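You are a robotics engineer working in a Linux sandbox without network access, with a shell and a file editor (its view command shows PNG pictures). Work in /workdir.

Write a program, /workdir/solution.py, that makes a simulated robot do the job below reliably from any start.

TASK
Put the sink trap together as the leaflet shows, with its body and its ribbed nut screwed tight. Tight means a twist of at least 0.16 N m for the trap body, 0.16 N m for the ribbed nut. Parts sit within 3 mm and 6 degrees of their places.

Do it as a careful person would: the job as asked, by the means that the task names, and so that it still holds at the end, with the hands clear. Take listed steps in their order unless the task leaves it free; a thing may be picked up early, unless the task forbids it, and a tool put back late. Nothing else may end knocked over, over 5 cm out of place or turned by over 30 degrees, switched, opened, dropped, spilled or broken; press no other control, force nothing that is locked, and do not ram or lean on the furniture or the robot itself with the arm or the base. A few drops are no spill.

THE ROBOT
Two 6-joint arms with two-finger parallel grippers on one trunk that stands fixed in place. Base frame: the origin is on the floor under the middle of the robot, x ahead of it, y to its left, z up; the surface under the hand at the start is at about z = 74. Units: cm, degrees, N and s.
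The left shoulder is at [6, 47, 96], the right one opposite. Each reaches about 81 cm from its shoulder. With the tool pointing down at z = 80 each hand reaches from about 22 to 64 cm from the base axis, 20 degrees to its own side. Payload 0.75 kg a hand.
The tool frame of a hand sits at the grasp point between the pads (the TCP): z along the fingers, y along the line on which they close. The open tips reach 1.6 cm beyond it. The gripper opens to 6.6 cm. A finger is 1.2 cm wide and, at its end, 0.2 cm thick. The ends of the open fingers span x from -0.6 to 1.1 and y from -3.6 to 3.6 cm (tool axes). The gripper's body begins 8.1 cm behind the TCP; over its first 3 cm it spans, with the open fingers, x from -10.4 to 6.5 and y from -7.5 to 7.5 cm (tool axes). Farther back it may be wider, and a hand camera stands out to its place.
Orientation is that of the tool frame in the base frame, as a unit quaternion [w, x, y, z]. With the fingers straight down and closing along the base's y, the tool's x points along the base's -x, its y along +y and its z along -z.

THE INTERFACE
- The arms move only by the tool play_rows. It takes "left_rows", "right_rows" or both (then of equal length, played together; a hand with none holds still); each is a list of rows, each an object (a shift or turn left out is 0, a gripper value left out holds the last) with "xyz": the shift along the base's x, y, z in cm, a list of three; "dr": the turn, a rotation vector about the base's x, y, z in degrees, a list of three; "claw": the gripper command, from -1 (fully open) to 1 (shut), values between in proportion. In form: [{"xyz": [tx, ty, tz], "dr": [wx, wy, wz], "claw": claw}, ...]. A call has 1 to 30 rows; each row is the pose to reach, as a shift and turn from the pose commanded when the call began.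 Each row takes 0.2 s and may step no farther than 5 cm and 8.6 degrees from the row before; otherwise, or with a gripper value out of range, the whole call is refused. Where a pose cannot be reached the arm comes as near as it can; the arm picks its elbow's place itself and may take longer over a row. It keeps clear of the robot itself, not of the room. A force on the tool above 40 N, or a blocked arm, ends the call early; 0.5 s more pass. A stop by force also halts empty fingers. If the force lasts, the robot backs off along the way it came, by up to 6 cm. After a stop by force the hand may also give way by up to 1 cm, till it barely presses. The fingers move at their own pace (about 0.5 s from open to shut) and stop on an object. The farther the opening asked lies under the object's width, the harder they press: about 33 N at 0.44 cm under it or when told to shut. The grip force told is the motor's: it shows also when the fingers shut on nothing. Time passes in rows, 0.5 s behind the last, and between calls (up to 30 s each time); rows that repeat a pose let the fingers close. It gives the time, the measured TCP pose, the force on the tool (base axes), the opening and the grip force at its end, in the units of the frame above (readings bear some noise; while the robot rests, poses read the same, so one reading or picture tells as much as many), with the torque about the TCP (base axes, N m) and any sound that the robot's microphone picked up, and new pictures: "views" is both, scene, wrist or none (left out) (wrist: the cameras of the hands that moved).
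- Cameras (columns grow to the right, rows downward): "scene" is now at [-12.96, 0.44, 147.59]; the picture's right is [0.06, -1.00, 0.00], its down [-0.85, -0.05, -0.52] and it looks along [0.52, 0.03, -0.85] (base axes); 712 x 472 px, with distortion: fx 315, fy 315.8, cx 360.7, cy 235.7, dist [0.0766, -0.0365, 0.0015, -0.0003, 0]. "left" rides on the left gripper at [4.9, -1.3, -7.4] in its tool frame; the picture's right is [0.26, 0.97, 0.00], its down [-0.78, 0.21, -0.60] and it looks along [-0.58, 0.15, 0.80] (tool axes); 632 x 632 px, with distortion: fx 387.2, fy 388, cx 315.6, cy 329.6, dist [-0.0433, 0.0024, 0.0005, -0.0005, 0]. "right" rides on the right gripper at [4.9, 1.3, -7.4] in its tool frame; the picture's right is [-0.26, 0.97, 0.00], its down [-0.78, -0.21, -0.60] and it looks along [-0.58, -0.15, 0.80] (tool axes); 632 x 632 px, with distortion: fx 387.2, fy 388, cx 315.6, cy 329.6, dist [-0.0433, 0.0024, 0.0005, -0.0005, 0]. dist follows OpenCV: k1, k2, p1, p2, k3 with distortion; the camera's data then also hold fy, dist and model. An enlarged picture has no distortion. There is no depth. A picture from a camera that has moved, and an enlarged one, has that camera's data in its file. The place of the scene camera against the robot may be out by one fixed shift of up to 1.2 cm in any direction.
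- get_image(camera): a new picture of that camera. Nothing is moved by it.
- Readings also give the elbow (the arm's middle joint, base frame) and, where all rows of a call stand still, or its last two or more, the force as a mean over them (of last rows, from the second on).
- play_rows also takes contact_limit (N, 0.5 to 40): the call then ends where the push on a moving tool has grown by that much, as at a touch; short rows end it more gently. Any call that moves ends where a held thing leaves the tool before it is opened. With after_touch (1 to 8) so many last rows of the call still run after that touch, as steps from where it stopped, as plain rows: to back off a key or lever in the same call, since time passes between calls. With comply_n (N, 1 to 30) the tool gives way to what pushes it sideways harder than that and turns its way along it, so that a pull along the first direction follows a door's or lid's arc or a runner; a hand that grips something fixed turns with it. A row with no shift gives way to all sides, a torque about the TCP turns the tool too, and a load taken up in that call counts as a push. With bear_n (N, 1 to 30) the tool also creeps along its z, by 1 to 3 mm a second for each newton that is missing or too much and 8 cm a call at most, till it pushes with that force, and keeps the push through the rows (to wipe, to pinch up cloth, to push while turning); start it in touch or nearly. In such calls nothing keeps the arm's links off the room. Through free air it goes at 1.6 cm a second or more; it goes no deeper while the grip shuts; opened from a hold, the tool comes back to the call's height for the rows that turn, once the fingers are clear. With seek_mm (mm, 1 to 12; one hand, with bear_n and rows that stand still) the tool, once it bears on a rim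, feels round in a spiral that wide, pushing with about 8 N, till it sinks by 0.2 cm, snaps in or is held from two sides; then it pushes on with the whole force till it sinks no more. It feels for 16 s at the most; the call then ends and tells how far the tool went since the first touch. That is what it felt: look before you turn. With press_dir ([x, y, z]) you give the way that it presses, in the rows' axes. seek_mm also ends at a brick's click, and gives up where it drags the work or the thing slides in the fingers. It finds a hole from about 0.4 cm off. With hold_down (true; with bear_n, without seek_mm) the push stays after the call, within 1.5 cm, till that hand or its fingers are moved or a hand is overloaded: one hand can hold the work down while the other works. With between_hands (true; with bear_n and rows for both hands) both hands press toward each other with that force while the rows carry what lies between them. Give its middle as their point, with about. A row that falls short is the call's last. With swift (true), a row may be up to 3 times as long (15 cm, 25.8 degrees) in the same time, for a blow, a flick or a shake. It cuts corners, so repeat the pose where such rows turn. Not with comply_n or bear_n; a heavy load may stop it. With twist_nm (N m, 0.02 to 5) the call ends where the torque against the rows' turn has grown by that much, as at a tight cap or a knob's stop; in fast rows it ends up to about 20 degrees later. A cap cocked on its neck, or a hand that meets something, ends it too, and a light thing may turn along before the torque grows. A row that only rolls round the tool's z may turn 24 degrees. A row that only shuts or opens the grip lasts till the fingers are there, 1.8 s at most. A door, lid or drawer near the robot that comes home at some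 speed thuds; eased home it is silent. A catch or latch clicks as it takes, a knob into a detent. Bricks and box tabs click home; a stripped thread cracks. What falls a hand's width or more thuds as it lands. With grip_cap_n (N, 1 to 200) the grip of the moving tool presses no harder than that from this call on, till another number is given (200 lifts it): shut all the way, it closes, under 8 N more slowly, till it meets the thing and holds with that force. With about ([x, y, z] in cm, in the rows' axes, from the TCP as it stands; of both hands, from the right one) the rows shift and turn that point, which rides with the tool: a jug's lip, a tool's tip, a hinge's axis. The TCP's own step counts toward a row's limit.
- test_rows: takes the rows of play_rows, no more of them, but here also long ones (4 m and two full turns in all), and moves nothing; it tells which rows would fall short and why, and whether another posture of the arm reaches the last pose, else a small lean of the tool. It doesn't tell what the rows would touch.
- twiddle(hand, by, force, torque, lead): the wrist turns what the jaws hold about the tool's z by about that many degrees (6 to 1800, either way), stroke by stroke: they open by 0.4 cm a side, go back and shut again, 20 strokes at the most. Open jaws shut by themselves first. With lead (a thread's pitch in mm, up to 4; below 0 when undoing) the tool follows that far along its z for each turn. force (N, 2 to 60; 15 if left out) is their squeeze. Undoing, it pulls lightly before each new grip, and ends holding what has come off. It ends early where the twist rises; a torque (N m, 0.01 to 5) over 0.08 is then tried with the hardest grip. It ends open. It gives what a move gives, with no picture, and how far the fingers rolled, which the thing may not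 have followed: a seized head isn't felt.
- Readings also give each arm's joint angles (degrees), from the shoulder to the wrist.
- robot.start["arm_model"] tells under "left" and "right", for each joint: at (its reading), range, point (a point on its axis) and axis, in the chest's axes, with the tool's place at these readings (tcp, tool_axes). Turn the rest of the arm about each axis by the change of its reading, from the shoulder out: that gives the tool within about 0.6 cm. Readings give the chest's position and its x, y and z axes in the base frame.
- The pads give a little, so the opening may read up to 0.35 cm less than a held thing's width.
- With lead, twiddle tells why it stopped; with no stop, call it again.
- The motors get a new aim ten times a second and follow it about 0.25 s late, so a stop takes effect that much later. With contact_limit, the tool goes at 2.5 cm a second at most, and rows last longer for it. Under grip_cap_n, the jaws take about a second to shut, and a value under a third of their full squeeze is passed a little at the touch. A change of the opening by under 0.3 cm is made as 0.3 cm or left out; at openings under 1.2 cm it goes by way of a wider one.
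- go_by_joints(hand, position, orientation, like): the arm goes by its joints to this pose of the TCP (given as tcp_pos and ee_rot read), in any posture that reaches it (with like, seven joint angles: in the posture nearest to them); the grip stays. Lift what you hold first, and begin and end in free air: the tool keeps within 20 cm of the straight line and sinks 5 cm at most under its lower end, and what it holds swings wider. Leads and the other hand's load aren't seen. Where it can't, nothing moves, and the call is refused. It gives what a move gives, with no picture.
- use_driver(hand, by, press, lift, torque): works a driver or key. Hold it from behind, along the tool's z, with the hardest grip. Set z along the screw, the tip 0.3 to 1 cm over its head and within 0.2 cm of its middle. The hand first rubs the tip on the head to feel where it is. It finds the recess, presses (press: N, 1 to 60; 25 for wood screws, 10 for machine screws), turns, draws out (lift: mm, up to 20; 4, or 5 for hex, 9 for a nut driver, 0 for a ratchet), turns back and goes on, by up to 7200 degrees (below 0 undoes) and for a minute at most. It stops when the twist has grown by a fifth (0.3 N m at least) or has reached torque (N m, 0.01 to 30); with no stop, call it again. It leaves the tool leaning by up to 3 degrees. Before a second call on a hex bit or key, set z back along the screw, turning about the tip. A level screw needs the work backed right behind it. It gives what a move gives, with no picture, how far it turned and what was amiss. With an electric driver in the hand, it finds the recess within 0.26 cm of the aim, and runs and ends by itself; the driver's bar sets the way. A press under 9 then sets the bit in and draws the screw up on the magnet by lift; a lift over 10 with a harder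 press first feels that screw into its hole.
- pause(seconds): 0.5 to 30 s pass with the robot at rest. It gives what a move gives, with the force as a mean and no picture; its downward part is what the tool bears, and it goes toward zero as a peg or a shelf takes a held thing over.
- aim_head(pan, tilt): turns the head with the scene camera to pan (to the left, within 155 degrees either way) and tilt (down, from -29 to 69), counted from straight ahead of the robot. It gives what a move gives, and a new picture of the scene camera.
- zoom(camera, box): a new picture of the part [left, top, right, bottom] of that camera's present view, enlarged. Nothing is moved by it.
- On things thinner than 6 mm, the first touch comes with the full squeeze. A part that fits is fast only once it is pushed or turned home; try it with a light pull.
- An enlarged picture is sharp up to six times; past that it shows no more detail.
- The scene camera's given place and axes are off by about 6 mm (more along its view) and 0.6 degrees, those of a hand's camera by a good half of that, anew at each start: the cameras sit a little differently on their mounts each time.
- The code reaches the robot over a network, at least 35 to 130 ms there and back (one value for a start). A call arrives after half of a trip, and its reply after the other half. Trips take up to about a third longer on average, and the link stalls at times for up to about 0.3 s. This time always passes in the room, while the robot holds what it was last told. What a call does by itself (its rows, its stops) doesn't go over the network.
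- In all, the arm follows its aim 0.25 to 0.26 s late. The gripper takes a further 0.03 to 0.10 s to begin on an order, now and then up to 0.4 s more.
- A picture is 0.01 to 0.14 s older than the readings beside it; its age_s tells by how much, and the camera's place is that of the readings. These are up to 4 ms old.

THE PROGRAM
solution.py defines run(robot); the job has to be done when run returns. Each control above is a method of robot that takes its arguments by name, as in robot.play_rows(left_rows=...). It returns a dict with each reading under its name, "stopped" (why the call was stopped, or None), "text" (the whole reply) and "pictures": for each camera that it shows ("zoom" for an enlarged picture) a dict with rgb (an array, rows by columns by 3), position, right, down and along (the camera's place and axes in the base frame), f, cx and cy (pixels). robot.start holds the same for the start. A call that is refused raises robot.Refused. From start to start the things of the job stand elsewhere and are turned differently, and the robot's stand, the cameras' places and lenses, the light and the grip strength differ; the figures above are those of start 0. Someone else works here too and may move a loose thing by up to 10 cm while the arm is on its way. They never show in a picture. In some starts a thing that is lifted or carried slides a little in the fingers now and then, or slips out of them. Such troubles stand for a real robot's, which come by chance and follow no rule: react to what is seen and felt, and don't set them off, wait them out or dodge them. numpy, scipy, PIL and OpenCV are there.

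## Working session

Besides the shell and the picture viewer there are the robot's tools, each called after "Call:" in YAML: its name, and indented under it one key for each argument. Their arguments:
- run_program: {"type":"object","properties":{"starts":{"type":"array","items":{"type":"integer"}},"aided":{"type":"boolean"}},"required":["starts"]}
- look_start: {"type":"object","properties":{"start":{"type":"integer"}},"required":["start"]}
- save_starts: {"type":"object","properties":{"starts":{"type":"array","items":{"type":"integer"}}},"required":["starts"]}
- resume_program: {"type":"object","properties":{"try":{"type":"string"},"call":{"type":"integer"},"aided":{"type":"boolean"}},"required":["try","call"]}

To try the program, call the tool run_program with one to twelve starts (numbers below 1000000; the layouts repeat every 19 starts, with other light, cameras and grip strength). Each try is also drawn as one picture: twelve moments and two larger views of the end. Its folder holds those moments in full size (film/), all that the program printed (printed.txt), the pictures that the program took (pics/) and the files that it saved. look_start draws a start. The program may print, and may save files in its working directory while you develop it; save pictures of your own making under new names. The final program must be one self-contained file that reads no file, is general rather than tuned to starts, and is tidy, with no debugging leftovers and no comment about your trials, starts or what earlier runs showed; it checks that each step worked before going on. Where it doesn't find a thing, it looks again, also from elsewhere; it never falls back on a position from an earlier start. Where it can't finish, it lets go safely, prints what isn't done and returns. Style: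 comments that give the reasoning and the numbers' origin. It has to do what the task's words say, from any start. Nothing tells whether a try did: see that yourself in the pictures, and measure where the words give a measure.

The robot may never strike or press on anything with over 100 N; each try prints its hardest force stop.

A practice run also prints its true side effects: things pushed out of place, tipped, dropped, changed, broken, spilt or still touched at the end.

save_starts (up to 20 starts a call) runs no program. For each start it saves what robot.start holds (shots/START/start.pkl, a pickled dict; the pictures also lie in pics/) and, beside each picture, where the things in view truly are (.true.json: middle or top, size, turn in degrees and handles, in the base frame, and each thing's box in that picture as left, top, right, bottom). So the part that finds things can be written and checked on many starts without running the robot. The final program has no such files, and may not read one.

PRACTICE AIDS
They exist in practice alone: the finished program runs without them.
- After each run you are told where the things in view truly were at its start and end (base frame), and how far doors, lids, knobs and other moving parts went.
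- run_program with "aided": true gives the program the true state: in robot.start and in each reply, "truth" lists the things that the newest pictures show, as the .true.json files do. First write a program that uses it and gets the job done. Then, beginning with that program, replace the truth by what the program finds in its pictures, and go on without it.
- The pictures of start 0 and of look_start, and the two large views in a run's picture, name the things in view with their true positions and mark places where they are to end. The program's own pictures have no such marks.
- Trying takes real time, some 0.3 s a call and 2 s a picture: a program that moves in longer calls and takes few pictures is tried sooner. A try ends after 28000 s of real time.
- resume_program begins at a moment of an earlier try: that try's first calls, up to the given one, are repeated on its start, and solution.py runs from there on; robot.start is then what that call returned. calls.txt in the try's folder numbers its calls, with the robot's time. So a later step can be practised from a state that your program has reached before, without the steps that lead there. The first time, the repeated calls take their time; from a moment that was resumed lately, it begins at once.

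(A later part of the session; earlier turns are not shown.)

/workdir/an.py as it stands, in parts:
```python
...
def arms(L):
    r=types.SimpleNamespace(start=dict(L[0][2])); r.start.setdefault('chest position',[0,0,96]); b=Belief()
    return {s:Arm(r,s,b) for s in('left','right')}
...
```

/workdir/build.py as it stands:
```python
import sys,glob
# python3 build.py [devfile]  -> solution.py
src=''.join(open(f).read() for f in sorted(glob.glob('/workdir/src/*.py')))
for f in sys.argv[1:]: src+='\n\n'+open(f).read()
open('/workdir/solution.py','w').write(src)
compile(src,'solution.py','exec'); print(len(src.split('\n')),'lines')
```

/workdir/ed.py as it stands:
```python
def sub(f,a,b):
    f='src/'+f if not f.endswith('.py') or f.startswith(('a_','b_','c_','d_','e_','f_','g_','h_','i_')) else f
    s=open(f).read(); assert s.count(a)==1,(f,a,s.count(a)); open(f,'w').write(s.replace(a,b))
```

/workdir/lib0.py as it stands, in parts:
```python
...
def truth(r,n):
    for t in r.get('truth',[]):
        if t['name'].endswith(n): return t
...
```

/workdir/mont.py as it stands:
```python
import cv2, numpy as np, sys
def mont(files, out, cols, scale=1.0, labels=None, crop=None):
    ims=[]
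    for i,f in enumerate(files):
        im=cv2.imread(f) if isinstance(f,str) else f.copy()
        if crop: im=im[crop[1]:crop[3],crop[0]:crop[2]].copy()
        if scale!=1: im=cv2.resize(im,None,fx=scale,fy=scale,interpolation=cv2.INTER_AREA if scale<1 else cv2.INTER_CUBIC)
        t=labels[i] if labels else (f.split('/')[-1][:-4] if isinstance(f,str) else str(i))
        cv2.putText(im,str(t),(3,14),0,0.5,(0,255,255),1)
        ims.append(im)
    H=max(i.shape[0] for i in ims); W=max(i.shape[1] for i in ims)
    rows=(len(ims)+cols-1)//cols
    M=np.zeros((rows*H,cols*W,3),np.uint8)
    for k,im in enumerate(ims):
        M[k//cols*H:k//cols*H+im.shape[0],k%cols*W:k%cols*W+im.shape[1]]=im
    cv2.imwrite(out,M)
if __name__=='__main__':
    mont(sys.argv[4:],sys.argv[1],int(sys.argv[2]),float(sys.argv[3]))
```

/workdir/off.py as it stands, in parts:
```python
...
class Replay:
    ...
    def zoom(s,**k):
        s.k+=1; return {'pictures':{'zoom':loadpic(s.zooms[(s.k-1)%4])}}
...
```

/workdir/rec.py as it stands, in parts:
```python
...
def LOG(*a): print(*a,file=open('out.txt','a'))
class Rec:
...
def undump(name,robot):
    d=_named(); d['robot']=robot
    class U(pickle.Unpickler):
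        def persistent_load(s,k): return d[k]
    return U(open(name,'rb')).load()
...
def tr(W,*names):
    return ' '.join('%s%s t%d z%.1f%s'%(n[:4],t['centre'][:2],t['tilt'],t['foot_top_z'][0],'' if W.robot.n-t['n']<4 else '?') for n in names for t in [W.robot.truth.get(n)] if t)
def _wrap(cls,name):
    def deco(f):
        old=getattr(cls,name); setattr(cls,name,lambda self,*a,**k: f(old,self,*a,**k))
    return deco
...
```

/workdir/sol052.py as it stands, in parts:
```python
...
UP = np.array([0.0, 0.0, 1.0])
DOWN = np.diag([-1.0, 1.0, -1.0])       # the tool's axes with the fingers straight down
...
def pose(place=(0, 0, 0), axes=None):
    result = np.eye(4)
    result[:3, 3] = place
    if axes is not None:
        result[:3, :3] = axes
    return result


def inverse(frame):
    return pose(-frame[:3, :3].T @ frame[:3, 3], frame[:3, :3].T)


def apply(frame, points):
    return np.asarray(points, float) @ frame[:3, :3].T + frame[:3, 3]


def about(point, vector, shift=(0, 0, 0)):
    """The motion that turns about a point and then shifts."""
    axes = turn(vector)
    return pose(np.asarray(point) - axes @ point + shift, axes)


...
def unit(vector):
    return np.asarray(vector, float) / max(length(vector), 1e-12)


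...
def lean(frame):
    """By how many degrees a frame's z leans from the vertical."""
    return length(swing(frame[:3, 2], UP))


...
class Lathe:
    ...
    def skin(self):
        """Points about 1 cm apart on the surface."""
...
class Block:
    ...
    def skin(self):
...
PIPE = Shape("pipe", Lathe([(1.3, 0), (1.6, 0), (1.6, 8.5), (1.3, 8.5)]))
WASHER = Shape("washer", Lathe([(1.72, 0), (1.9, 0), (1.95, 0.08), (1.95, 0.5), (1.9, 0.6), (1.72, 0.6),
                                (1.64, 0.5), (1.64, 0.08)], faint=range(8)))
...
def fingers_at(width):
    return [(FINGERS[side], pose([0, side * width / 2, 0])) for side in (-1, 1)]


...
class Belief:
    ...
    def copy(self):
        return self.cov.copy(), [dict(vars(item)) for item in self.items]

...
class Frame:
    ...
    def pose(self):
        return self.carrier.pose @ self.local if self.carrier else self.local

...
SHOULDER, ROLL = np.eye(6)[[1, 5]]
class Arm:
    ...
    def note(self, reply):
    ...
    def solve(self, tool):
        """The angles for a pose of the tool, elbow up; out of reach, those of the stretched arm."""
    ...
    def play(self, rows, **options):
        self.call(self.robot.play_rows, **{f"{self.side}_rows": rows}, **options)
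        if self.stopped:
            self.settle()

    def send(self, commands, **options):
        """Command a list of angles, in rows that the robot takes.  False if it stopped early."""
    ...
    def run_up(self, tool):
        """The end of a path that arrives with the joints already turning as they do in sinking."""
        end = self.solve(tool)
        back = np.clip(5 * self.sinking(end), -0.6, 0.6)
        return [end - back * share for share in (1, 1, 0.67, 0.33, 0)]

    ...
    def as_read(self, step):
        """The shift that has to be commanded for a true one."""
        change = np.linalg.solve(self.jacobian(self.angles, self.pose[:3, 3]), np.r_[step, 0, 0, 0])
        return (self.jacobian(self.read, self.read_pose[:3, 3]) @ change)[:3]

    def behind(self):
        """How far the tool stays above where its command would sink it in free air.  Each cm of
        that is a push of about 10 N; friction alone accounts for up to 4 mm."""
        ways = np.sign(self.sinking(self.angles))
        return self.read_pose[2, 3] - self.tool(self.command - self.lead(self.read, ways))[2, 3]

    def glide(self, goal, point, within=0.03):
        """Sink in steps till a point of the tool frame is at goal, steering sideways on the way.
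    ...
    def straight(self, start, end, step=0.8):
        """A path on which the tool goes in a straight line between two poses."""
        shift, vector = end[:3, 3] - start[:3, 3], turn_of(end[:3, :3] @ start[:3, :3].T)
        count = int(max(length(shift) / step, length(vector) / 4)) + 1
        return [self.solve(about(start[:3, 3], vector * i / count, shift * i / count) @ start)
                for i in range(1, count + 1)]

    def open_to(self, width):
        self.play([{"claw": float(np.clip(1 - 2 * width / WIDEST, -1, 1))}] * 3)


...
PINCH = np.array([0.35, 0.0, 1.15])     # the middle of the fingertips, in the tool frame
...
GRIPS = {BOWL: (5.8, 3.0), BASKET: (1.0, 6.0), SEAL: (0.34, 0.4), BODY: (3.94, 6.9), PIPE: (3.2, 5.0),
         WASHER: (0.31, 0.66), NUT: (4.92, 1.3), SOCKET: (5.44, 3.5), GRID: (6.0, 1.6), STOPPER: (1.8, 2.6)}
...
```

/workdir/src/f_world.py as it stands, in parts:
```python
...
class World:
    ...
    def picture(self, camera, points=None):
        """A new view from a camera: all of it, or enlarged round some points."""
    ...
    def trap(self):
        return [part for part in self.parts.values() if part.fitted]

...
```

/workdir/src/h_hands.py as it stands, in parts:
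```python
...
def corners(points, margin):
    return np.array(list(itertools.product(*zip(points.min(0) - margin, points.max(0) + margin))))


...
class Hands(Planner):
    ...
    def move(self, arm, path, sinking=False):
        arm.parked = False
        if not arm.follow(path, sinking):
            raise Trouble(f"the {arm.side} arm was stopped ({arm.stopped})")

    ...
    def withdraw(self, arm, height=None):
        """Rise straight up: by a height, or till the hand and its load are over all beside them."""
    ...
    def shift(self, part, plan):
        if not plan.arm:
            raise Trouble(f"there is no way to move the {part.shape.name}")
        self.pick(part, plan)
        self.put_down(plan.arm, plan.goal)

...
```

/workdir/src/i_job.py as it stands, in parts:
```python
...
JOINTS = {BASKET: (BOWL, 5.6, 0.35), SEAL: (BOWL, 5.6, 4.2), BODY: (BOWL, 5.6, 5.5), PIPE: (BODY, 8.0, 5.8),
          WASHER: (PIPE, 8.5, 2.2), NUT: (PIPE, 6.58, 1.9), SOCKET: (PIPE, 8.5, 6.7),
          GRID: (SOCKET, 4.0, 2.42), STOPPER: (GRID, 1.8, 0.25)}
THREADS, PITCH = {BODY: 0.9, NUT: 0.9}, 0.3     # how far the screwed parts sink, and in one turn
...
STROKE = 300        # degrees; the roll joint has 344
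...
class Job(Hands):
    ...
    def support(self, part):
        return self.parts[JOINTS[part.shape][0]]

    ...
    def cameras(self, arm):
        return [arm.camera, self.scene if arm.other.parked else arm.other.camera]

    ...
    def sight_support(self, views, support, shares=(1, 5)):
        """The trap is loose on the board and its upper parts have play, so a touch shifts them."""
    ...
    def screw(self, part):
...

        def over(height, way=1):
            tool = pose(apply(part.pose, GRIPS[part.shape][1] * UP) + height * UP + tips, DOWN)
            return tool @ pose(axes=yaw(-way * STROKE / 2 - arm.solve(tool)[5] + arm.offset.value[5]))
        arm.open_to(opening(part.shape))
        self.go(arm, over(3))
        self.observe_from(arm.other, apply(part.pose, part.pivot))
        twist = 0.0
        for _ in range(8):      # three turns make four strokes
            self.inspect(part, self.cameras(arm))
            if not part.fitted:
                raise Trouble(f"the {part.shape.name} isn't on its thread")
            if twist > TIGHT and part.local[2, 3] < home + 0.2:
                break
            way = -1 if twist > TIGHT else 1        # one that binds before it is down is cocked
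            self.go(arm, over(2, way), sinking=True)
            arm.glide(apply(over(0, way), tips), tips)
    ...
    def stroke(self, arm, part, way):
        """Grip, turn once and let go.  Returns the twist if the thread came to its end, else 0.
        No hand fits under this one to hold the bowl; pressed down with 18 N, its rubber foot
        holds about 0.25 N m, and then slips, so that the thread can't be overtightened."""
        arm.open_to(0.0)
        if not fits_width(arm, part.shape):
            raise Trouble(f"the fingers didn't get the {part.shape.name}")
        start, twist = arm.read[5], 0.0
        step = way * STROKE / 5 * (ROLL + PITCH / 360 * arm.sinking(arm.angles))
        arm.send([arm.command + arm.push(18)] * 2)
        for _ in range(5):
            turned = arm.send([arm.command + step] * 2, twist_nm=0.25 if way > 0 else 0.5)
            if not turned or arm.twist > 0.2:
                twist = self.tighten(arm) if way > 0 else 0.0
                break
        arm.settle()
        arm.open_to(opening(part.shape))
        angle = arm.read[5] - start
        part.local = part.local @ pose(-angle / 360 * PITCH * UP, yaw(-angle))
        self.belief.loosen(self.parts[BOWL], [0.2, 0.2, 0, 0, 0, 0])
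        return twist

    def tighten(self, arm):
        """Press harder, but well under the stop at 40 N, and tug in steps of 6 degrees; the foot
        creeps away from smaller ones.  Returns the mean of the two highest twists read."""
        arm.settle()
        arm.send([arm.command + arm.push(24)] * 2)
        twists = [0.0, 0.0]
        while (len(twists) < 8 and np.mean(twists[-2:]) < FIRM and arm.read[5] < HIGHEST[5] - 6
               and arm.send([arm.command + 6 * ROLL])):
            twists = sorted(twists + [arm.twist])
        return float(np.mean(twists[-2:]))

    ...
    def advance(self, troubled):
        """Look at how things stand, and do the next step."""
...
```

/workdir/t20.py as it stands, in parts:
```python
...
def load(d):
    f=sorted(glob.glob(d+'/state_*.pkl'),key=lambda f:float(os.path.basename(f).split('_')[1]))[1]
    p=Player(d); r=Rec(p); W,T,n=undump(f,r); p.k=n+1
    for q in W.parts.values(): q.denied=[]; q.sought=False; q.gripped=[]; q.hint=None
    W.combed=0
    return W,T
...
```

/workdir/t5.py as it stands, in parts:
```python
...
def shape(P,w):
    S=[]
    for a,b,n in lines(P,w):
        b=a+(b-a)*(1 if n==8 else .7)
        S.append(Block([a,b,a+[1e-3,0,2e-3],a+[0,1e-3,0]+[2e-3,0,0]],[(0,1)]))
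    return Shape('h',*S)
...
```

```bash
cd /workdir && sed -n 1,25p t20.py | cut -c1-200; cat > t38.py <<'E'
from t20 import *
for d in sorted(glob.glob('runs/05[05]*')+glob.glob('runs/049*')):
    try: log=pickle.load(open(d+'/log.pkl','rb'))
    except Exception: continue
    for f in sorted(glob.glob(d+'/insp_*washer.pkl')+glob.glob(d+'/insp_*seal.pkl')):
        class R: pass
        try: W,part,cams,n=undump(f,R())
        except Exception as e: print(f,e); continue
        # the last calls: zoom, zoom, open, withdraw
        if [x[0] for x in log[n-4:n]]!=['zoom','zoom','play_rows','play_rows']: continue
        side='left' if 'left_rows' in log[n-2][1] else 'right'; arm=W.arms[side=='right']
        pre=[c for nm,k,c in log[:n-4] if side+'_tcp_pos' in c][-1]; arm.note(pre)
        sup=W.support(part); entry=JOINTS[part.shape][1]
        tips=apply(inverse(sup.pose)@arm.pose,skin(fingers_at(arm.width),np.eye(4))); low=tips[tips[:,2]<tips[:,2].min()+.25]
        r=np.hypot(low[:,0],low[:,1])
        zs=[c[side+'_tcp_pos'][2] for nm,k,c in log[n-9:n] if side+'_tcp_pos' in c]
        if part.shape is WASHER: print(d[5:].ljust(13),part.shape.name,'tips %.2f'%(tips[:,2].min()-entry),'r %.2f..%.2f'%(r.min(),r.max()),'ring',part.local[:3,3],'lean %.1f'%lean(part.local),'w',arm.width,'read z',np.array(zs)-zs[0],'pipe lean %.1f'%lean(sup.pose))
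E
OMP_NUM_THREADS=1 python3 t38.py
```

```text
# search test on the survey of a recorded run (state after prepare): t20.py RUN [part]
import sys,glob,os,time
from rp import Player,End
exec(''.join(open(f).read() for f in sorted(glob.glob('/workdir/src/*.py')))+open('rec.py').read())
LOG=lambda *a:None
def load(d):
    f=sorted(glob.glob(d+'/state_*.pkl'),key=lambda f:float(os.path.basename(f).split('_')[1]))[1]
    p=Player(d); r=Rec(p); W,T,n=undump(f,r); p.k=n+1
    for q in W.parts.values(): q.denied=[]; q.sought=False; q.gripped=[]; q.hint=None
    W.combed=0
    return W,T
def draw(view,things,name,crop=None):
    im=cv2.cvtColor(view.rgb,cv2.COLOR_RGB2BGR)
    for t,c in things:
        for u,v in t.outline(view,(),4)[1]: cv2.circle(im,(int(u*8),int(v*8)),4,c,-1,16,3)
    cv2.imwrite(name,im)
def view_at(W,d,call):
    p=Player(d); n,k,c=p.log[call]
    for a in W.arms: a.note([r for _,_,r in p.log[:call+1] if 'left_ee_rot' in r][-1])
    name,pic=list(c['pictures'].items())[0]
    view=View(dict(pic,rgb=cv2.imread(p.files[call])[:,:,::-1].copy()))
    view.camera={'left':W.arms[0].camera,'right':W.arms[1].camera,'scene':W.scene}[k['camera']]; view.pose=view.camera.pose
    return view
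def panel(view,t,size=400,half=None):
    _,px,n,w=t.outline(view,(),4); m=nearest_edges(view,px,n,0.02*view.scale(t.middle)+.7)[1]
049_start48   washer tips 0.14 r 1.52..2.10 ring [ 0.01 -0.05  8.19] lean 3.6 w 0.18 read z [ 0.   -0.31 -0.36 -0.19 -1.25 -1.2   0.82] pipe lean 1.7
049_start49   washer tips 0.02 r 1.36..2.07 ring [-0.06 -0.01  8.17] lean 7.5 w 0.31 read z [ 0.   -0.21 -0.34 -0.41 -0.83 -0.72  1.19] pipe lean 3.1
049_start51   washer tips 0.12 r 1.42..2.11 ring [-0.   -0.01  8.24] lean 6.0 w 0.29 read z [ 0.   -0.13 -0.16 -0.19 -0.65 -0.6   1.43] pipe lean 2.8
049_start55   washer tips 0.07 r 1.45..2.11 ring [-0.    0.03  8.15] lean 3.3 w 0.23 read z [ 0.   -0.14 -0.35 -0.48 -1.01 -0.96  0.94] pipe lean 1.8
049_start58   washer tips -0.03 r 1.41..2.11 ring [-0.03  0.    8.11] lean 2.7 w 0.31 read z [ 0.   -0.26 -0.3  -0.37 -1.16 -1.1   0.73] pipe lean 1.5
049_start59   washer tips -0.00 r 1.43..2.11 ring [0.01 0.   8.18] lean 6.5 w 0.3 read z [ 0.   -0.05 -0.08 -0.09 -1.05 -0.98  1.15] pipe lean 1.8
049_start60   washer tips 0.08 r 1.47..2.09 ring [-0.    0.03  8.23] lean 5.7 w 0.23 read z [ 0.   -0.05 -0.15 -0.15 -0.76 -0.71  1.3 ] pipe lean 2.9
049_start63   washer tips 0.10 r 1.45..2.05 ring [-0.   -0.02  8.1 ] lean 3.0 w 0.2 read z [ 0.   -0.07 -0.11 -0.11 -0.98 -0.97  0.92] pipe lean 1.7
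049_start76   washer tips 0.07 r 1.40..2.12 ring [-0.02 -0.    8.16] lean 4.7 w 0.32 read z [ 0.   -0.12 -0.17 -0.19 -0.35 -0.31  1.67] pipe lean 2.9
050_start12   washer tips 0.04 r 1.49..2.02 ring [-0.   -0.    7.99] lean 3.5 w 0.14 read z [ 0.   -0.08 -0.19 -0.34 -0.83 -0.98  0.97] pipe lean 1.5
050_start26   washer tips 0.08 r 1.47..2.01 ring [0.02 0.06 8.11] lean 3.7 w 0.15 read z [ 0.   -0.14 -0.19 -0.24 -1.14 -1.    1.03] pipe lean 2.6
050_start30   washer tips 0.07 r 1.47..2.08 ring [ 0.   -0.05  8.11] lean 3.2 w 0.21 read z [ 0.   -0.2  -0.53 -0.59 -1.28 -1.26  0.63] pipe lean 1.0
050_start50   washer tips 0.08 r 1.45..2.13 ring [0.   0.03 8.25] lean 5.2 w 0.28 read z [ 0.   -0.35 -0.77 -0.83 -1.24 -1.15  0.83] pipe lean 1.6
050_start64   washer tips 0.09 r 1.47..2.14 ring [-0.01  0.02  8.32] lean 8.8 w 0.31 read z [ 0.   -0.22 -0.28 -0.36 -0.66 -0.54  1.4 ] pipe lean 2.5
050_start68   washer tips 0.05 r 1.40..2.12 ring [-0.   -0.    8.19] lean 4.5 w 0.31 read z [ 0.   -0.06 -0.11 -0.14 -0.54 -0.49  1.39] pipe lean 2.1
050_start78   washer tips 0.02 r 1.46..2.14 ring [ 0.02 -0.01  8.17] lean 4.2 w 0.29 read z [ 0.   -0.09 -0.14 -0.24 -1.37 -1.32  0.69] pipe lean 1.9
050_start80   washer tips 0.08 r 1.45..2.10 ring [-0.   -0.04  8.15] lean 3.1 w 0.22 read z [ 0.   -0.24 -0.53 -0.58 -1.69 -1.67  0.17] pipe lean 1.5
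050_start83   washer tips 0.06 r 1.46..2.03 ring [0.02 0.02 8.11] lean 3.1 w 0.18 read z [ 0.   -0.2  -0.25 -0.26 -0.95 -0.87  1.06] pipe lean 2.1
050_start85   washer tips 0.07 r 1.45..2.15 ring [0.03 0.01 8.05] lean 4.2 w 0.17 read z [ 0.   -0.11 -0.18 -0.19 -1.11 -1.07  0.88] pipe lean 2.5
050_start87   washer tips -0.01 r 1.42..2.11 ring [ 0.   -0.02  8.14] lean 5.5 w 0.29 read z [ 0.   -0.32 -0.35 -0.42 -1.08 -1.01  0.98] pipe lean 2.3
050_start91   washer tips 0.00 r 1.46..2.16 ring [ 0.03 -0.02  8.12] lean 4.3 w 0.29 read z [ 0.   -0.15 -0.27 -0.32 -1.08 -1.03  0.81] pipe lean 1.9
055_start200  washer tips 0.16 r 1.52..2.16 ring [ 0.03 -0.06  8.28] lean 2.5 w 0.24 read z [ 0.   -0.03 -0.13 -0.44 -1.19 -1.09  1.18] pipe lean 1.2
055_start202  washer tips 0.04 r 1.42..2.15 ring [-0.01 -0.01  8.11] lean 3.1 w 0.29 read z [ 0.   -0.37 -0.41 -0.44 -0.96 -0.9   0.88] pipe lean 1.7
055_start204  washer tips 0.04 r 1.41..2.11 ring [-0.01  0.01  8.11] lean 4.5 w 0.31 read z [ 0.   -0.05 -0.15 -0.21 -0.54 -0.49  1.51] pipe lean 2.4
055_start205  washer tips 0.11 r 1.43..2.12 ring [0.01 0.05 8.24] lean 4.3 w 0.27 read z [ 0.   -0.1  -0.18 -0.22 -0.93 -0.89  0.88] pipe lean 2.3
055_start207  washer tips 0.03 r 1.43..2.04 ring [0.02 0.03 8.1 ] lean 3.7 w 0.22 read z [ 0.   -0.42 -0.58 -0.67 -1.17 -1.13  0.73] pipe lean 2.9
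055_start210  washer tips -0.01 r 1.45..2.01 ring [-0.02 -0.01  7.95] lean 5.3 w 0.17 read z [ 0.   -0.1  -0.38 -0.65 -1.24 -1.23  0.56] pipe lean 3.4
```

```bash
cd /workdir && python3 - <<'E'
from ed import sub
sub('i_job.py','''        start, twist = arm.read[5], 0.0
''','''        # A weak grip slides down under the push, and fingertips that get under the nut can catch
        # there and lift the trap.  So after 8 mm, besides the thread's lead, the grip is renewed.
        start, floor, twist = arm.read[5], arm.pose[2, 3] - 0.8 - STROKE / 360 * PITCH, 0.0
''')
sub('i_job.py','''            if not turned or arm.twist > 0.2:
                twist = self.tighten(arm) if way > 0 else 0.0
''','''            if not turned or arm.twist > 0.2 or arm.pose[2, 3] < floor:
                twist = self.tighten(arm, floor) if way > 0 and arm.pose[2, 3] > floor else 0.0
''')
sub('i_job.py','''    def tighten(self, arm):''','''    def tighten(self, arm, floor):''')
sub('i_job.py','''               and arm.send([arm.command + 6 * ROLL])):''','''               and arm.pose[2, 3] > floor - 0.2 and arm.send([arm.command + 6 * ROLL])):''')
sub('i_job.py','''        for _ in range(8):      # three turns make four strokes''','''        for _ in range(12):     # three turns make four full strokes''')
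E
grep -n "^==" runs/049_start48/out.txt runs/055_start204/out.txt runs/055_start200/out.txt| grep -i "washer\|nut" | head -12; cat x4.py | head -30
```

```text
runs/049_start48/out.txt:319:== fit the washer  t 731.0 n 400 (call 400)
runs/049_start48/out.txt:353:== fit the nut  t 812.1 n 443 (call 443)
runs/049_start48/out.txt:363:== fit the nut (again)  t 841.0 n 458 (call 458)
runs/049_start48/out.txt:417:== screw the nut tight  t 947.4 n 513 (call 513)
runs/055_start204/out.txt:261:== fit the washer  t 653.8 n 365 (call 365)
runs/055_start204/out.txt:295:== fit the nut  t 720.7 n 405 (call 405)
runs/055_start204/out.txt:325:== screw the nut tight  t 800.9 n 451 (call 451)
runs/055_start200/out.txt:262:== fit the washer  t 637.4 n 366 (call 366)
runs/055_start200/out.txt:279:== fit the washer (again)  t 714.7 n 407 (call 407)
runs/055_start200/out.txt:326:== fit the nut  t 808.1 n 458 (call 458)
runs/055_start200/out.txt:356:== screw the nut tight  t 880.2 n 503 (call 503)
runs/055_start200/out.txt:410:== fit the nut (again)  t 1081.5 n 603 (call 603)
_ltd=Job.left_to_do
Job.left_to_do=lambda self:[s for s in _ltd(self) if s[2].shape in (BOWL,BASKET,SEAL)]
TRIES=4
_hp=Job.hook_pose; _cnt=[0]
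def _hook_pose(self,arm,goal):
    _cnt[0]+=1; HOOKS[SEAL]=(2.5,0.65 if _cnt[0]<=2 else 0.35,0.15,0.03)
    return _hp(self,arm,goal)
Job.hook_pose=_hook_pose
@_wrap(Job,'aim')
def _(old,self,arm,**k):
    old(self,arm,**k)
    if arm.load.shape is SEAL: LOG('    tips %.2f'%(apply(inverse(self.support(arm.load).pose)@arm.pose,skin(fingers_at(arm.width),np.eye(4)))[:,2].min()-5.6))
```

```bash
cd /workdir && python3 - <<'E'
from ed import sub
sub('i_job.py','''            tool = pose(apply(part.pose, GRIPS[part.shape][1] * UP) + height * UP + tips, DOWN)
''','''            """The grip is 6 mm under the part's top, which leaves the fingertips 13 mm to slide."""
            tool = pose(apply(part.pose, (part.shape.height - 0.6) * UP) + height * UP + tips, DOWN)
''')
sub('i_job.py','''        # A weak grip slides down under the push, and fingertips that get under the nut can catch
        # there and lift the trap.  So after 8 mm, besides the thread's lead, the grip is renewed.
''','''        # A weak grip slides down under the push, and fingertips that come to bear on the body can
        # catch there and lift the trap.  So after 8 mm, besides the thread's lead, the grip is renewed.
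''')
E
cat > x6.py <<'E'
# dev only: when does a fingertip on the pipe's rim stick in it?
_keep={}
@_wrap(Hands,'release')
def _(old,self,arm,support=None):
    _keep['arm']=arm; _keep['axes']=arm.pose[:3,:3].copy(); _keep['way']=unit((apply(arm.pose,PINCH)-apply(support.pose,8.5*UP))*[1,1,0]); old(self,arm,support)
def _work(self):
    self.advance(False)
    arm=_keep['arm']; way=_keep['way']; pipe=self.parts[PIPE]; rng=np.random.default_rng(1); t0=_time.time()
    def z(): return self.robot.truth['pipe']['centre'][2]
    z0=z()
    for trial in range(150):
        if _time.time()-t0>1300: break
        d=rng.choice([-.4,-.25,-.1,.05]); r=rng.choice([1.45,1.55,1.65,1.75]); arm.open_to(.25)
        pts=skin(fingers_at(.25),np.eye(4)); low=(pts@_keep['axes'].T)[:,2].min()-(PINCH@_keep['axes'].T)[2]
        def mark(h): return apply(pipe.pose,8.5*UP)+(r+.22)*way+(h-low)*UP
        self.move(arm,arm.run_up(pose(mark(1.3)-_keep['axes']@PINCH,_keep['axes'])),sinking=True)
        p=apply(pipe.pose,PIPE.skin); reg=corners(p[p[:,2]>p[:,2].max()-6],.8)
        if not self.sight_support([self.picture(c,reg) for c in self.cameras(arm)],pipe): LOG('lost'); break
        arm.glide(mark(.2),PINCH,within=.05); h=apply(arm.pose,PINCH)[2]-mark(0)[2]
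        s=arm.as_read((d-h)*UP); arm.shift([.5*s,s,s,s]); h2=apply(arm.pose,PINCH)[2]-mark(0)[2]; r2=(apply(arm.pose,PINCH)-apply(pipe.pose,8.5*UP))@way-.22; f=arm.force[2]; b=arm.behind()
        arm.open_to(1.3); self.withdraw(arm,1.2); up=z()-z0
        LOG('TRIAL',trial,'d %.2f r %.2f got h %.2f r %.2f f %.1f behind %.2f up %.1f'%(d,r,h2,r2,f,b,up),'STUCK' if up>.3 else '')
        if up>.3:
            ways={'shut':lambda:arm.open_to(0.),'wide':lambda:arm.open_to(1.8),
                  'roll':lambda:[self.move(arm,arm.straight(arm.pose,about(apply(arm.pose,PINCH-[0,0,0]),[0,0,a])@arm.pose)) for a in (25,-50,25)],
                  'tilt':lambda:[self.move(arm,arm.straight(arm.pose,about(apply(arm.pose,PINCH),a*way)@arm.pose)) for a in (12,-24,12)],
                  'jerk':lambda:arm.play([{'xyz':[0,0,v]} for v in (-.8,.6,-.8,.6,-.8,.6,0)],swift=True),
                  'side':lambda:[self.move(arm,arm.straight(arm.pose,pose(a*way)@arm.pose)) for a in (.8,-1.6,.8)]}
            for name in rng.permutation(list(ways)):
                ways[name](); self.robot.pause(seconds=.5); LOG('   try',name,'up %.1f'%(z()-z0),tr(self,'pipe','body'))
                if z()-z0<.3: break
            else: LOG('still stuck'); break
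Job.work=_work
E
python3 build.py rec.py x6.py
```

```text
2363 lines
```

Call:
resume_program:
  try: "055_start204"
  call: 365
  aided: true

```text
start 204: the program ran to its end; ended at 2174 s after 1255 calls; force stops 0; side effects: none; picture: runs/056_start204/film.png
truly, at the start (base frame, cm): dirt basket middle [40.5, 35.4, 78.2], turned 158.0 degrees; trap seal middle [29.5, 16.5, 75.8], turned -90.0 degrees; inlet pipe middle [42.3, 9.0, 79.0], turned 36.0 degrees; pipe washer middle [29.5, -13.5, 75.9], turned -90.0 degrees; waste socket middle [49.8, -2.9, 76.8], turned 9.0 degrees; waste grid middle [50.9, 8.2, 75.7], turned -179.0 degrees; waste stopper middle [32.7, -40.0, 76.4], turned 39.0 degrees; trap body middle [38.7, 22.7, 77.4], turned -139.0 degrees; ribbed nut middle [38.7, -16.5, 75.9], turned 70.0 degrees; trap bowl middle [42.0, 1.5, 77.6], turned -90.0 degrees; prep board middle [38.0, 1.5, 74.8], turned -90.0 degrees; leaflet middle [67.2, -0.2, 87.3], turned -94.0 degrees
truly, at the end (base frame, cm): dirt basket middle [25.1, -1.6, 78.6], turned -107.0 degrees; trap seal middle [25.0, -1.6, 79.2], turned -174.0 degrees; inlet pipe middle [25.0, -1.6, 89.4], turned 16.0 degrees; pipe washer middle [25.0, -1.5, 87.7], turned -74.0 degrees; waste socket middle [49.8, -2.9, 76.8], turned 9.0 degrees; waste grid middle [50.9, 8.2, 75.7], turned -179.0 degrees; waste stopper middle [32.7, -40.0, 76.4], turned 39.0 degrees; trap body middle [23.6, -2.0, 83.4], turned -163.0 degrees; ribbed nut middle [38.7, -16.5, 75.9], turned 70.0 degrees; trap bowl middle [25.0, -1.6, 77.6], turned 79.0 degrees; prep board middle [38.0, 1.5, 74.8], turned -90.0 degrees; leaflet middle [67.2, -0.2, 87.3], turned -94.0 degrees
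left: ['fit the nut'] twists [0.48, 0.0] calls 1620 t 2173.5 real 1379
```

```bash
cd /workdir; grep -c TRIAL runs/056_start204/out.txt; grep "STUCK\|   try\|lost\|still\|Trace\|!!" runs/056_start204/out.txt | head -20; grep TRIAL runs/056_start204/out.txt | sort -k4,4n -k6,6n | awk '{print $4,$6,"|",$9,$11,$13,$15,$17}' | column -c 200 | head -40
```

```text
115bash: column: command not found
```

```bash
cd /workdir && grep TRIAL runs/056_start204/out.txt | sort -k4,4n -k6,6n | awk '{printf "%s %s | %s %s f%s b%s up%s\n", $4,$6,$9,$11,$13,$15,$17}' | paste - - - | head -40
```

```text
-0.40 1.45 | 0.08 1.55 f13.1 b0.31 up0.0	-0.40 1.45 | 0.06 1.48 f10.8 b0.40 up0.0	-0.40 1.45 | 0.06 1.46 f10.5 b0.31 up0.0
-0.40 1.45 | 0.06 1.44 f11.8 b0.44 up0.0	-0.40 1.55 | 0.10 1.59 f10.8 b0.31 up0.0	-0.40 1.55 | 0.07 1.53 f7.6 b0.36 up0.0
-0.40 1.55 | 0.05 1.57 f11.4 b0.48 up0.0	-0.40 1.55 | 0.06 1.59 f11.2 b0.42 up0.0	-0.40 1.55 | 0.08 1.50 f10.0 b0.45 up0.0
-0.40 1.55 | 0.04 1.61 f11.3 b0.43 up0.0	-0.40 1.55 | 0.08 1.56 f10.3 b0.32 up0.0	-0.40 1.55 | 0.08 1.59 f10.7 b0.36 up0.0
-0.40 1.65 | -0.25 1.67 f5.3 b-0.07 up0.0	-0.40 1.65 | 0.07 1.65 f10.6 b0.45 up0.0	-0.40 1.65 | 0.05 1.71 f11.3 b0.32 up0.0
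-0.40 1.65 | -0.24 1.64 f5.5 b0.00 up0.0	-0.40 1.65 | -0.24 1.68 f4.9 b-0.02 up0.0	-0.40 1.65 | 0.06 1.62 f9.6 b0.31 up0.0
-0.40 1.65 | -0.19 1.71 f7.8 b0.02 up0.0	-0.40 1.75 | -0.30 1.75 f4.9 b-0.07 up0.0	-0.40 1.75 | -0.28 1.72 f5.4 b0.10 up0.0
-0.40 1.75 | -0.32 1.77 f5.0 b0.07 up0.0	-0.40 1.75 | -0.27 1.78 f5.2 b-0.10 up0.0	-0.25 1.45 | 0.08 1.47 f8.4 b0.08 up0.0
-0.25 1.45 | 0.06 1.42 f9.7 b0.29 up0.0	-0.25 1.45 | 0.04 1.45 f7.6 b0.16 up0.0	-0.25 1.45 | 0.08 1.38 f7.8 b0.24 up0.0
-0.25 1.45 | 0.08 1.48 f6.7 b0.16 up0.0	-0.25 1.45 | 0.08 1.50 f8.6 b0.23 up0.0	-0.25 1.45 | 0.04 1.42 f7.7 b0.15 up0.0
-0.25 1.45 | 0.08 1.47 f11.5 b0.27 up0.0	-0.25 1.45 | 0.08 1.47 f7.7 b0.18 up0.0	-0.25 1.45 | 0.08 1.47 f7.6 b0.16 up0.0
-0.25 1.55 | 0.10 1.56 f8.7 b0.19 up0.0	-0.25 1.55 | 0.05 1.58 f7.9 b0.25 up0.0	-0.25 1.55 | 0.08 1.51 f11.2 b0.34 up0.0
-0.25 1.55 | 0.08 1.56 f6.6 b0.12 up0.0	-0.25 1.55 | 0.04 1.54 f8.4 b0.22 up0.0	-0.25 1.65 | -0.22 1.65 f4.6 b0.02 up0.0
-0.25 1.65 | -0.25 1.66 f4.4 b-0.17 up0.0	-0.25 1.65 | -0.18 1.64 f5.0 b0.11 up0.0	-0.25 1.65 | 0.06 1.65 f7.9 b0.30 up0.0
-0.25 1.65 | 0.07 1.66 f10.2 b0.23 up0.0	-0.25 1.65 | -0.19 1.67 f4.7 b-0.07 up0.0	-0.25 1.65 | -0.13 1.69 f4.1 b-0.02 up0.0
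-0.25 1.65 | -0.21 1.64 f4.5 b-0.11 up0.0	-0.25 1.65 | -0.10 1.65 f4.6 b-0.02 up0.0	-0.25 1.65 | -0.26 1.67 f5.3 b-0.17 up0.0
-0.25 1.75 | -0.23 1.79 f3.8 b-0.03 up0.0	-0.25 1.75 | -0.28 1.73 f4.3 b-0.03 up0.0	-0.25 1.75 | -0.10 1.72 f4.2 b0.03 up0.0
-0.25 1.75 | -0.14 1.76 f4.5 b-0.02 up0.0	-0.25 1.75 | -0.18 1.76 f4.2 b-0.06 up0.0	-0.25 1.75 | -0.15 1.70 f4.7 b-0.09 up0.0
-0.25 1.75 | -0.15 1.71 f5.5 b0.00 up0.0	-0.25 1.75 | -0.24 1.70 f4.2 b-0.07 up0.0	-0.25 1.75 | -0.17 1.75 f4.5 b-0.08 up0.0
-0.10 1.45 | 0.08 1.42 f7.6 b0.12 up0.0	-0.10 1.45 | 0.09 1.43 f5.7 b-0.02 up0.0	-0.10 1.45 | 0.07 1.47 f7.2 b-0.02 up0.0
-0.10 1.45 | 0.08 1.47 f7.3 b0.04 up0.0	-0.10 1.55 | 0.09 1.51 f5.7 b0.11 up0.0	-0.10 1.55 | 0.08 1.56 f5.5 b-0.03 up0.0
-0.10 1.55 | 0.06 1.53 f6.6 b-0.04 up0.0	-0.10 1.55 | 0.08 1.55 f6.5 b0.00 up0.0	-0.10 1.55 | 0.09 1.55 f5.0 b-0.07 up0.0
-0.10 1.65 | -0.13 1.65 f4.6 b-0.17 up0.0	-0.10 1.65 | 0.06 1.59 f6.8 b0.05 up0.0	-0.10 1.65 | 0.07 1.66 f6.6 b0.09 up0.0
-0.10 1.65 | -0.15 1.62 f4.0 b-0.10 up0.0	-0.10 1.65 | -0.04 1.66 f4.0 b-0.06 up0.0	-0.10 1.65 | -0.05 1.61 f4.3 b-0.06 up0.0
-0.10 1.65 | -0.18 1.67 f4.3 b-0.06 up0.0	-0.10 1.75 | 0.03 1.85 f4.3 b0.02 up0.0	-0.10 1.75 | -0.04 1.76 f4.4 b-0.04 up0.0
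-0.10 1.75 | 0.05 1.81 f4.3 b-0.09 up0.0	-0.10 1.75 | 0.01 1.70 f4.2 b-0.09 up0.0	-0.10 1.75 | -0.05 1.75 f4.3 b-0.07 up0.0
0.05 1.45 | 0.12 1.45 f4.1 b-0.17 up0.0	0.05 1.45 | 0.04 1.44 f4.9 b-0.17 up0.0	0.05 1.45 | 0.06 1.46 f5.8 b-0.02 up0.0
0.05 1.45 | 0.09 1.42 f5.5 b-0.13 up0.0	0.05 1.45 | 0.11 1.38 f5.2 b-0.12 up0.0	0.05 1.45 | 0.09 1.41 f5.2 b-0.07 up0.0
0.05 1.45 | 0.11 1.40 f4.1 b-0.08 up0.0	0.05 1.45 | 0.09 1.44 f5.8 b-0.06 up0.0	0.05 1.55 | 0.08 1.50 f4.7 b-0.13 up0.0
0.05 1.55 | 0.08 1.50 f4.6 b-0.07 up0.0	0.05 1.55 | 0.09 1.57 f5.8 b0.06 up0.0	0.05 1.55 | 0.08 1.52 f4.9 b-0.02 up0.0
0.05 1.55 | 0.07 1.53 f6.0 b-0.04 up0.0	0.05 1.55 | 0.03 1.54 f5.9 b-0.07 up0.0	0.05 1.55 | 0.15 1.54 f4.8 b-0.07 up0.0
0.05 1.55 | 0.08 1.58 f6.1 b-0.07 up0.0	0.05 1.55 | 0.13 1.50 f4.5 b-0.07 up0.0	0.05 1.55 | 0.10 1.49 f4.5 b-0.14 up0.0
0.05 1.65 | 0.08 1.61 f5.6 b-0.12 up0.0	0.05 1.65 | 0.03 1.65 f2.9 b-0.19 up0.0	0.05 1.65 | 0.06 1.62 f4.1 b-0.15 up0.0
0.05 1.75 | 0.04 1.76 f3.9 b-0.08 up0.0	0.05 1.75 | 0.08 1.76 f3.9 b-0.05 up0.0	0.05 1.75 | 0.06 1.77 f3.9 b-0.15 up0.0
0.05 1.75 | 0.04 1.70 f4.4 b-0.15 up0.0	0.05 1.75 | 0.11 1.74 f4.4 b-0.13 up0.0	0.05 1.75 | 0.05 1.78 f3.4 b-0.11 up0.0
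0.05 1.75 | 0.08 1.77 f4.4 b0.02 up0.0	0.05 1.75 | -0.05 1.75 f4.0 b-0.16 up0.0	0.05 1.75 | 0.03 1.74 f4.3 b-0.18 up0.0
0.05 1.75 | 0.13 1.73 f4.3 b-0.04 up0.0	0.05 1.75 | 0.12 1.68 f4.4 b-0.10 up0.0	0.05 1.75 | 0.17 1.77 f4.0 b-0.06 up0.0
0.05 1.75 | 0.08 1.77 f4.2 b-0.11 up0.0	0.05 1.75 | -0.02 1.75 f4.1 b-0.13 up0.0	0.05 1.75 | 0.09 1.62 f4.5 b-0.09 up0.0
0.05 1.75 | 0.08 1.74 f3.7 b-0.12 up0.0		
```

```bash
cd /workdir && ls runs/055_start210/insp_07*; sed -n 744,748p runs/055_start210/calls.txt; cat > x7.py <<'E'
# dev only: the stuck pipe of 055_start210, from call 745 (before the release)
def run(robot):
    v=open('/workdir/variants.txt').read().split(); name=v[0]; open('/workdir/variants.txt','w').write(' '.join(v[1:]))
    robot=Rec(robot)
    W,part,cams,n=undump(glob.glob('/workdir/runs/055_start210/insp_0747_washer.pkl')[0],robot)
    arm=W.arms[1]; r=robot.pause(seconds=.5)
    for a in W.arms: a.note(r)
    log=pickle.load(open('/workdir/runs/055_start210/log.pkl','rb'))
    rows=log[747][1]['right_rows']; arm.command=arm.solve(pose(-np.array(rows[-1]['xyz']))@arm.tool(arm.command))
    pipe=W.parts[PIPE]; way=unit((apply(arm.pose,PINCH)-apply(pipe.pose,8.5*UP))*[1,1,0])
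    def st(l): print(l,tr(W,'pipe','washer'),arm.pose[:3,3],arm.width,arm.force)
    def mv(v): s=arm.as_read(np.array(v)); arm.shift([.5*s,s,s,s])
    def rot(vs):
        for v in vs: W.move(arm,arm.straight(arm.pose,about(apply(arm.pose,PINCH),v)@arm.pose))
    acts={'open':lambda:arm.open_to(1.31),'up':lambda:W.withdraw(arm,2),'up1':lambda:W.withdraw(arm,.8),'rise':lambda:mv(.45*UP),'relax':lambda:mv(-.3*way),
      'shut':lambda:arm.open_to(0.),'wide':lambda:arm.open_to(2.2),'down':lambda:mv(-1.*UP),'out':lambda:mv(.8*way),'in':lambda:mv(-.8*way),
      'roll':lambda:rot([[0,0,25],[0,0,-50],[0,0,25]]),'tilt':lambda:rot([12*way,-24*way,12*way]),'tilt2':lambda:rot([a*np.cross(UP,way) for a in (12,-24,12)]),
      'jerk':lambda:arm.play([{'xyz':[0,0,v]} for v in (-.8,.6,-.8,.6,-.8,.6,0)],swift=True),
      'look':lambda:[W.picture(c,corners(apply(arm.pose,PINCH)[None],1.5)) for c in cams]}
    st(name)
    for a in name.split('+'): acts[a](); st('  '+a)
E
echo "open+up1+look+shut+wide+tilt+tilt2+roll rise+open+up relax+open+up open+shut+open+up open+out+up open+in+up" > variants.txt; python3 build.py rec.py x7.py
```

```text
runs/055_start210/insp_0710_pipe.pkl
runs/055_start210/insp_0747_washer.pkl
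runs/055_start210/insp_0776_washer.pkl
runs/055_start210/insp_0778_pipe.pkl
744 1431.2 s zoom
745 1431.3 s zoom
746 1433.8 s play_rows
747 1435.4 s play_rows
748 1435.5 s zoom
2351 lines
```

Call:
resume_program:
  try: "055_start210"
  call: 745
  aided: true

```text
start 210: the program crashed; ended at 1443 s after 10 calls; force stops 0; side effects: none; picture: runs/057_start210/film.png
truly, at the start (base frame, cm): dirt basket middle [45.5, 9.1, 78.2], turned 125.0 degrees; trap seal middle [29.5, 16.5, 75.8], turned -90.0 degrees; inlet pipe middle [51.0, 40.2, 79.0], turned 58.0 degrees; pipe washer middle [29.5, -13.5, 75.9], turned -90.0 degrees; waste socket middle [52.3, -27.9, 76.8], turned -42.0 degrees; waste grid middle [30.1, 0.6, 75.7], turned -37.0 degrees; waste stopper middle [30.3, -20.6, 76.4], turned 95.0 degrees; trap body middle [49.1, 17.2, 77.4], turned 6.0 degrees; ribbed nut middle [28.4, -29.5, 75.9], turned 14.0 degrees; trap bowl middle [42.0, 1.5, 77.6], turned -90.0 degrees; prep board middle [38.0, 1.5, 74.8], turned -90.0 degrees; leaflet middle [68.3, 0.2, 87.3], turned -98.0 degrees
truly, at the end (base frame, cm): dirt basket middle [40.2, -2.1, 78.6], turned 76.0 degrees; trap seal middle [40.3, -2.0, 79.2], turned -125.0 degrees; inlet pipe middle [40.3, -2.0, 89.4], turned 6.0 degrees; pipe washer middle [40.3, -2.0, 87.7], turned -86.0 degrees; waste socket middle [52.3, -27.9, 76.8], turned -42.0 degrees; waste grid middle [30.1, 0.6, 75.7], turned -37.0 degrees; waste stopper middle [30.3, -20.6, 76.4], turned 95.0 degrees; trap body middle [40.1, -3.4, 83.4], turned -98.0 degrees; ribbed nut middle [28.4, -29.5, 75.9], turned 14.0 degrees; trap bowl middle [40.3, -2.0, 77.6], turned -124.0 degrees; prep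 board middle [38.0, 1.5, 74.8], turned -90.0 degrees; leaflet middle [68.3, 0.2, 87.3], turned -98.0 degrees
open+up1+look+shut+wide+tilt+tilt2+roll pipe[39.6, -2.9] t3 z85.2 wash[39.8, -3.0] t2 z93.0 [40.98 -3.9  95.22] 0.17 [1.58 2.6  3.16]
  open pipe[39.5, -2.6] t2 z85.2 wash[39.5, -2.6] t1 z87.4 [41.08 -3.89 95.25] 1.25 [3.26 3.84 3.26]
  up1 pipe[39.4, -2.8] t3 z86.6 wash[39.3, -2.8] t1 z87.4 [41.01 -4.02 96.68] 1.25 [-3.7 -4.6 -2.7]
  look pipe[39.4, -2.8] t3 z86.6 wash[39.3, -2.8] t1 z87.4 [41.01 -4.02 96.68] 1.25 [-3.7 -4.6 -2.7]
  shut pipe[39.7, -3.0] t5 z86.6 wash[39.5, -2.9] t1 z87.4 [41.02 -4.02 96.69] 0.0 [-3.71 -4.54 -0.03]
  wide pipe[39.1, -2.4] t2 z86.6 wash[39.0, -2.5] t2 z87.4 [41.06 -4.04 96.7 ] 2.2 [-2.08 -3.15 -1.63]
Traceback (most recent call last):
  File "solution.py", line 2350, in run
    for a in name.split('+'): acts[a](); st('  '+a)
                              ~~~~~~~^^
  File "solution.py", line 2346, in <lambda>
    'roll':lambda:rot([[0,0,25],[0,0,-50],[0,0,25]]),'tilt':lambda:rot([12*way,-24*way,12*way]),'tilt2':lambda:rot([a*np.cross(UP,way) for a in (12,-24,12)]),
                                                                   ~~~^^^^^^^^^^^^^^^^^^^^^^^^^
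  File "solution.py", line 2343, in rot
    for v in vs: W.move(arm,arm.straight(arm.pose,about(apply(arm.pose,PINCH),v)@arm.pose))
                 ~~~~~~^^^^^^^^^^^^^^^^^^^^^^^^^^^^^^^^^^^^^^^^^^^^^^^^^^^^^^^^^^^^^^^^^^^^
  File "solution.py", line 1475, in move
    raise Trouble(f"the {arm.side} arm was stopped ({arm.stopped})")
<run_path>.Trouble: the right arm was stopped (it fell short)
```

```bash
cd /workdir; sed -i "s/acts={'open'/acts={'settle':arm.settle,'upx':lambda:mv(1.5*UP),'open'/" x7.py; echo "rise+open+upx relax+open+upx open+shut+open+upx open+out+upx open+in+upx open+settle+tilt+upx open+settle+tilt2+upx open+settle+roll+upx open+jerk+upx" > variants.txt; python3 build.py rec.py x7.py; python3 - <<'E'
import glob
from mont import mont
fs=sorted(glob.glob('runs/057_start210/pics/*zoom.png'))[-2:]; print(fs); mont(fs,'v/m.png',2,1.0)
E
```

```text
2351 lines
['runs/057_start210/pics/807_zoom.png', 'runs/057_start210/pics/808_zoom.png']
```

View /workdir/v/m.png

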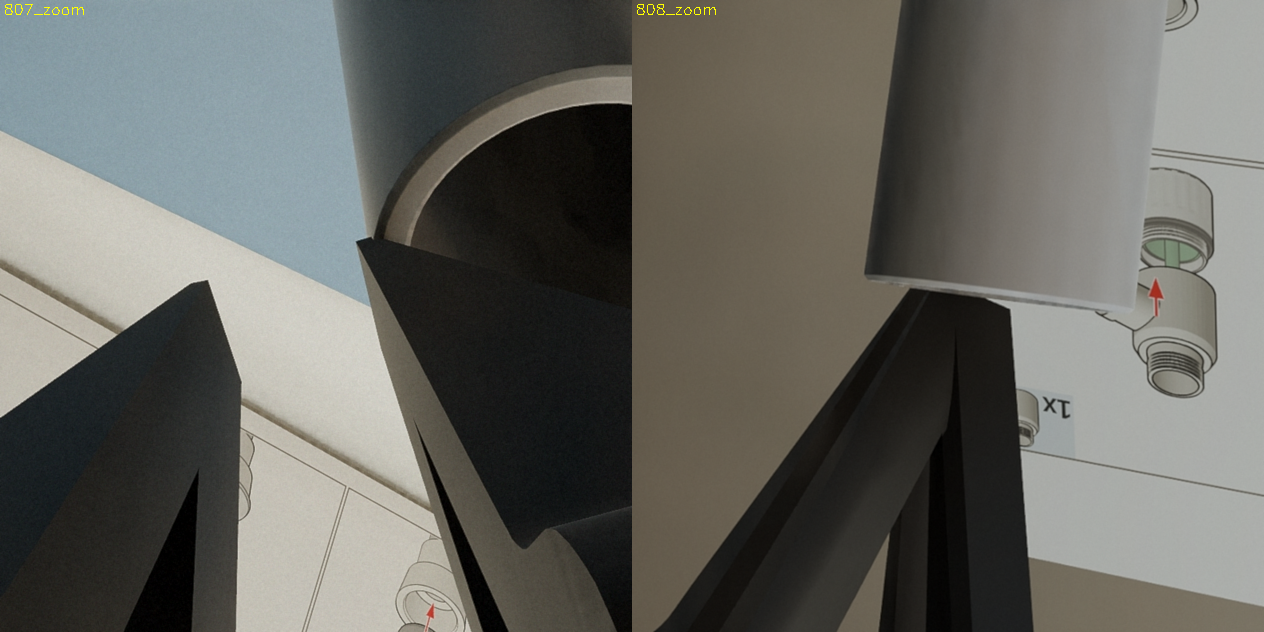

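Call:
resume_program:
  try: "055_start210"
  call: 745
  aided: true

```text
start 210: the program ran to its end; ended at 1437 s after 4 calls; force stops 0; side effects: bt pipe is still touched; picture: runs/058_start210/film.png
truly, at the start (base frame, cm): dirt basket middle [45.5, 9.1, 78.2], turned 125.0 degrees; trap seal middle [29.5, 16.5, 75.8], turned -90.0 degrees; inlet pipe middle [51.0, 40.2, 79.0], turned 58.0 degrees; pipe washer middle [29.5, -13.5, 75.9], turned -90.0 degrees; waste socket middle [52.3, -27.9, 76.8], turned -42.0 degrees; waste grid middle [30.1, 0.6, 75.7], turned -37.0 degrees; waste stopper middle [30.3, -20.6, 76.4], turned 95.0 degrees; trap body middle [49.1, 17.2, 77.4], turned 6.0 degrees; ribbed nut middle [28.4, -29.5, 75.9], turned 14.0 degrees; trap bowl middle [42.0, 1.5, 77.6], turned -90.0 degrees; prep board middle [38.0, 1.5, 74.8], turned -90.0 degrees; leaflet middle [68.3, 0.2, 87.3], turned -98.0 degrees
truly, at the end (base frame, cm): trap seal middle [39.2, -2.9, 79.2], turned -122.0 degrees; inlet pipe middle [39.3, -2.8, 90.6], turned 5.0 degrees; pipe washer middle [39.2, -2.9, 87.7], turned -102.0 degrees; waste socket middle [52.3, -27.9, 76.8], turned -42.0 degrees; waste grid middle [30.1, 0.6, 75.7], turned -37.0 degrees; waste stopper middle [30.3, -20.6, 76.4], turned 95.0 degrees; trap body middle [39.1, -4.3, 83.4], turned -95.0 degrees; ribbed nut middle [28.4, -29.5, 75.9], turned 14.0 degrees; trap bowl middle [39.2, -2.9, 77.6], turned -121.0 degrees; prep board middle [38.0, 1.5, 74.8], turned -90.0 degrees; leaflet middle [68.3, 0.2, 87.3], turned -98.0 degrees
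rise+open+upx pipe[39.6, -2.9] t3 z85.2 wash[39.8, -3.0] t2 z93.0 [40.99 -3.9  95.21] 0.17 [1.98 2.3  3.1 ]
  rise pipe[39.5, -3.1] t3 z85.2 wash[39.7, -3.1] t2 z93.0 [40.93 -4.02 95.27] 0.17 [-4.39 -5.41 -2.58]
  open pipe[39.4, -2.8] t2 z85.2 wash[39.4, -2.8] t0 z87.4 [40.98 -4.06 95.32] 1.25 [-4.17 -5.62 -2.22]
  upx pipe[39.3, -2.8] t2 z86.3 wash[39.2, -2.9] t0 z87.4 [40.95 -4.1  96.37] 1.25 [-6.17 -8.45 -4.62]
```

```bash
cd /workdir; cat variants.txt
```

```text
relax+open+upx open+shut+open+upx open+out+upx open+in+upx open+settle+tilt+upx open+settle+tilt2+upx open+settle+roll+upx open+jerk+upx
```

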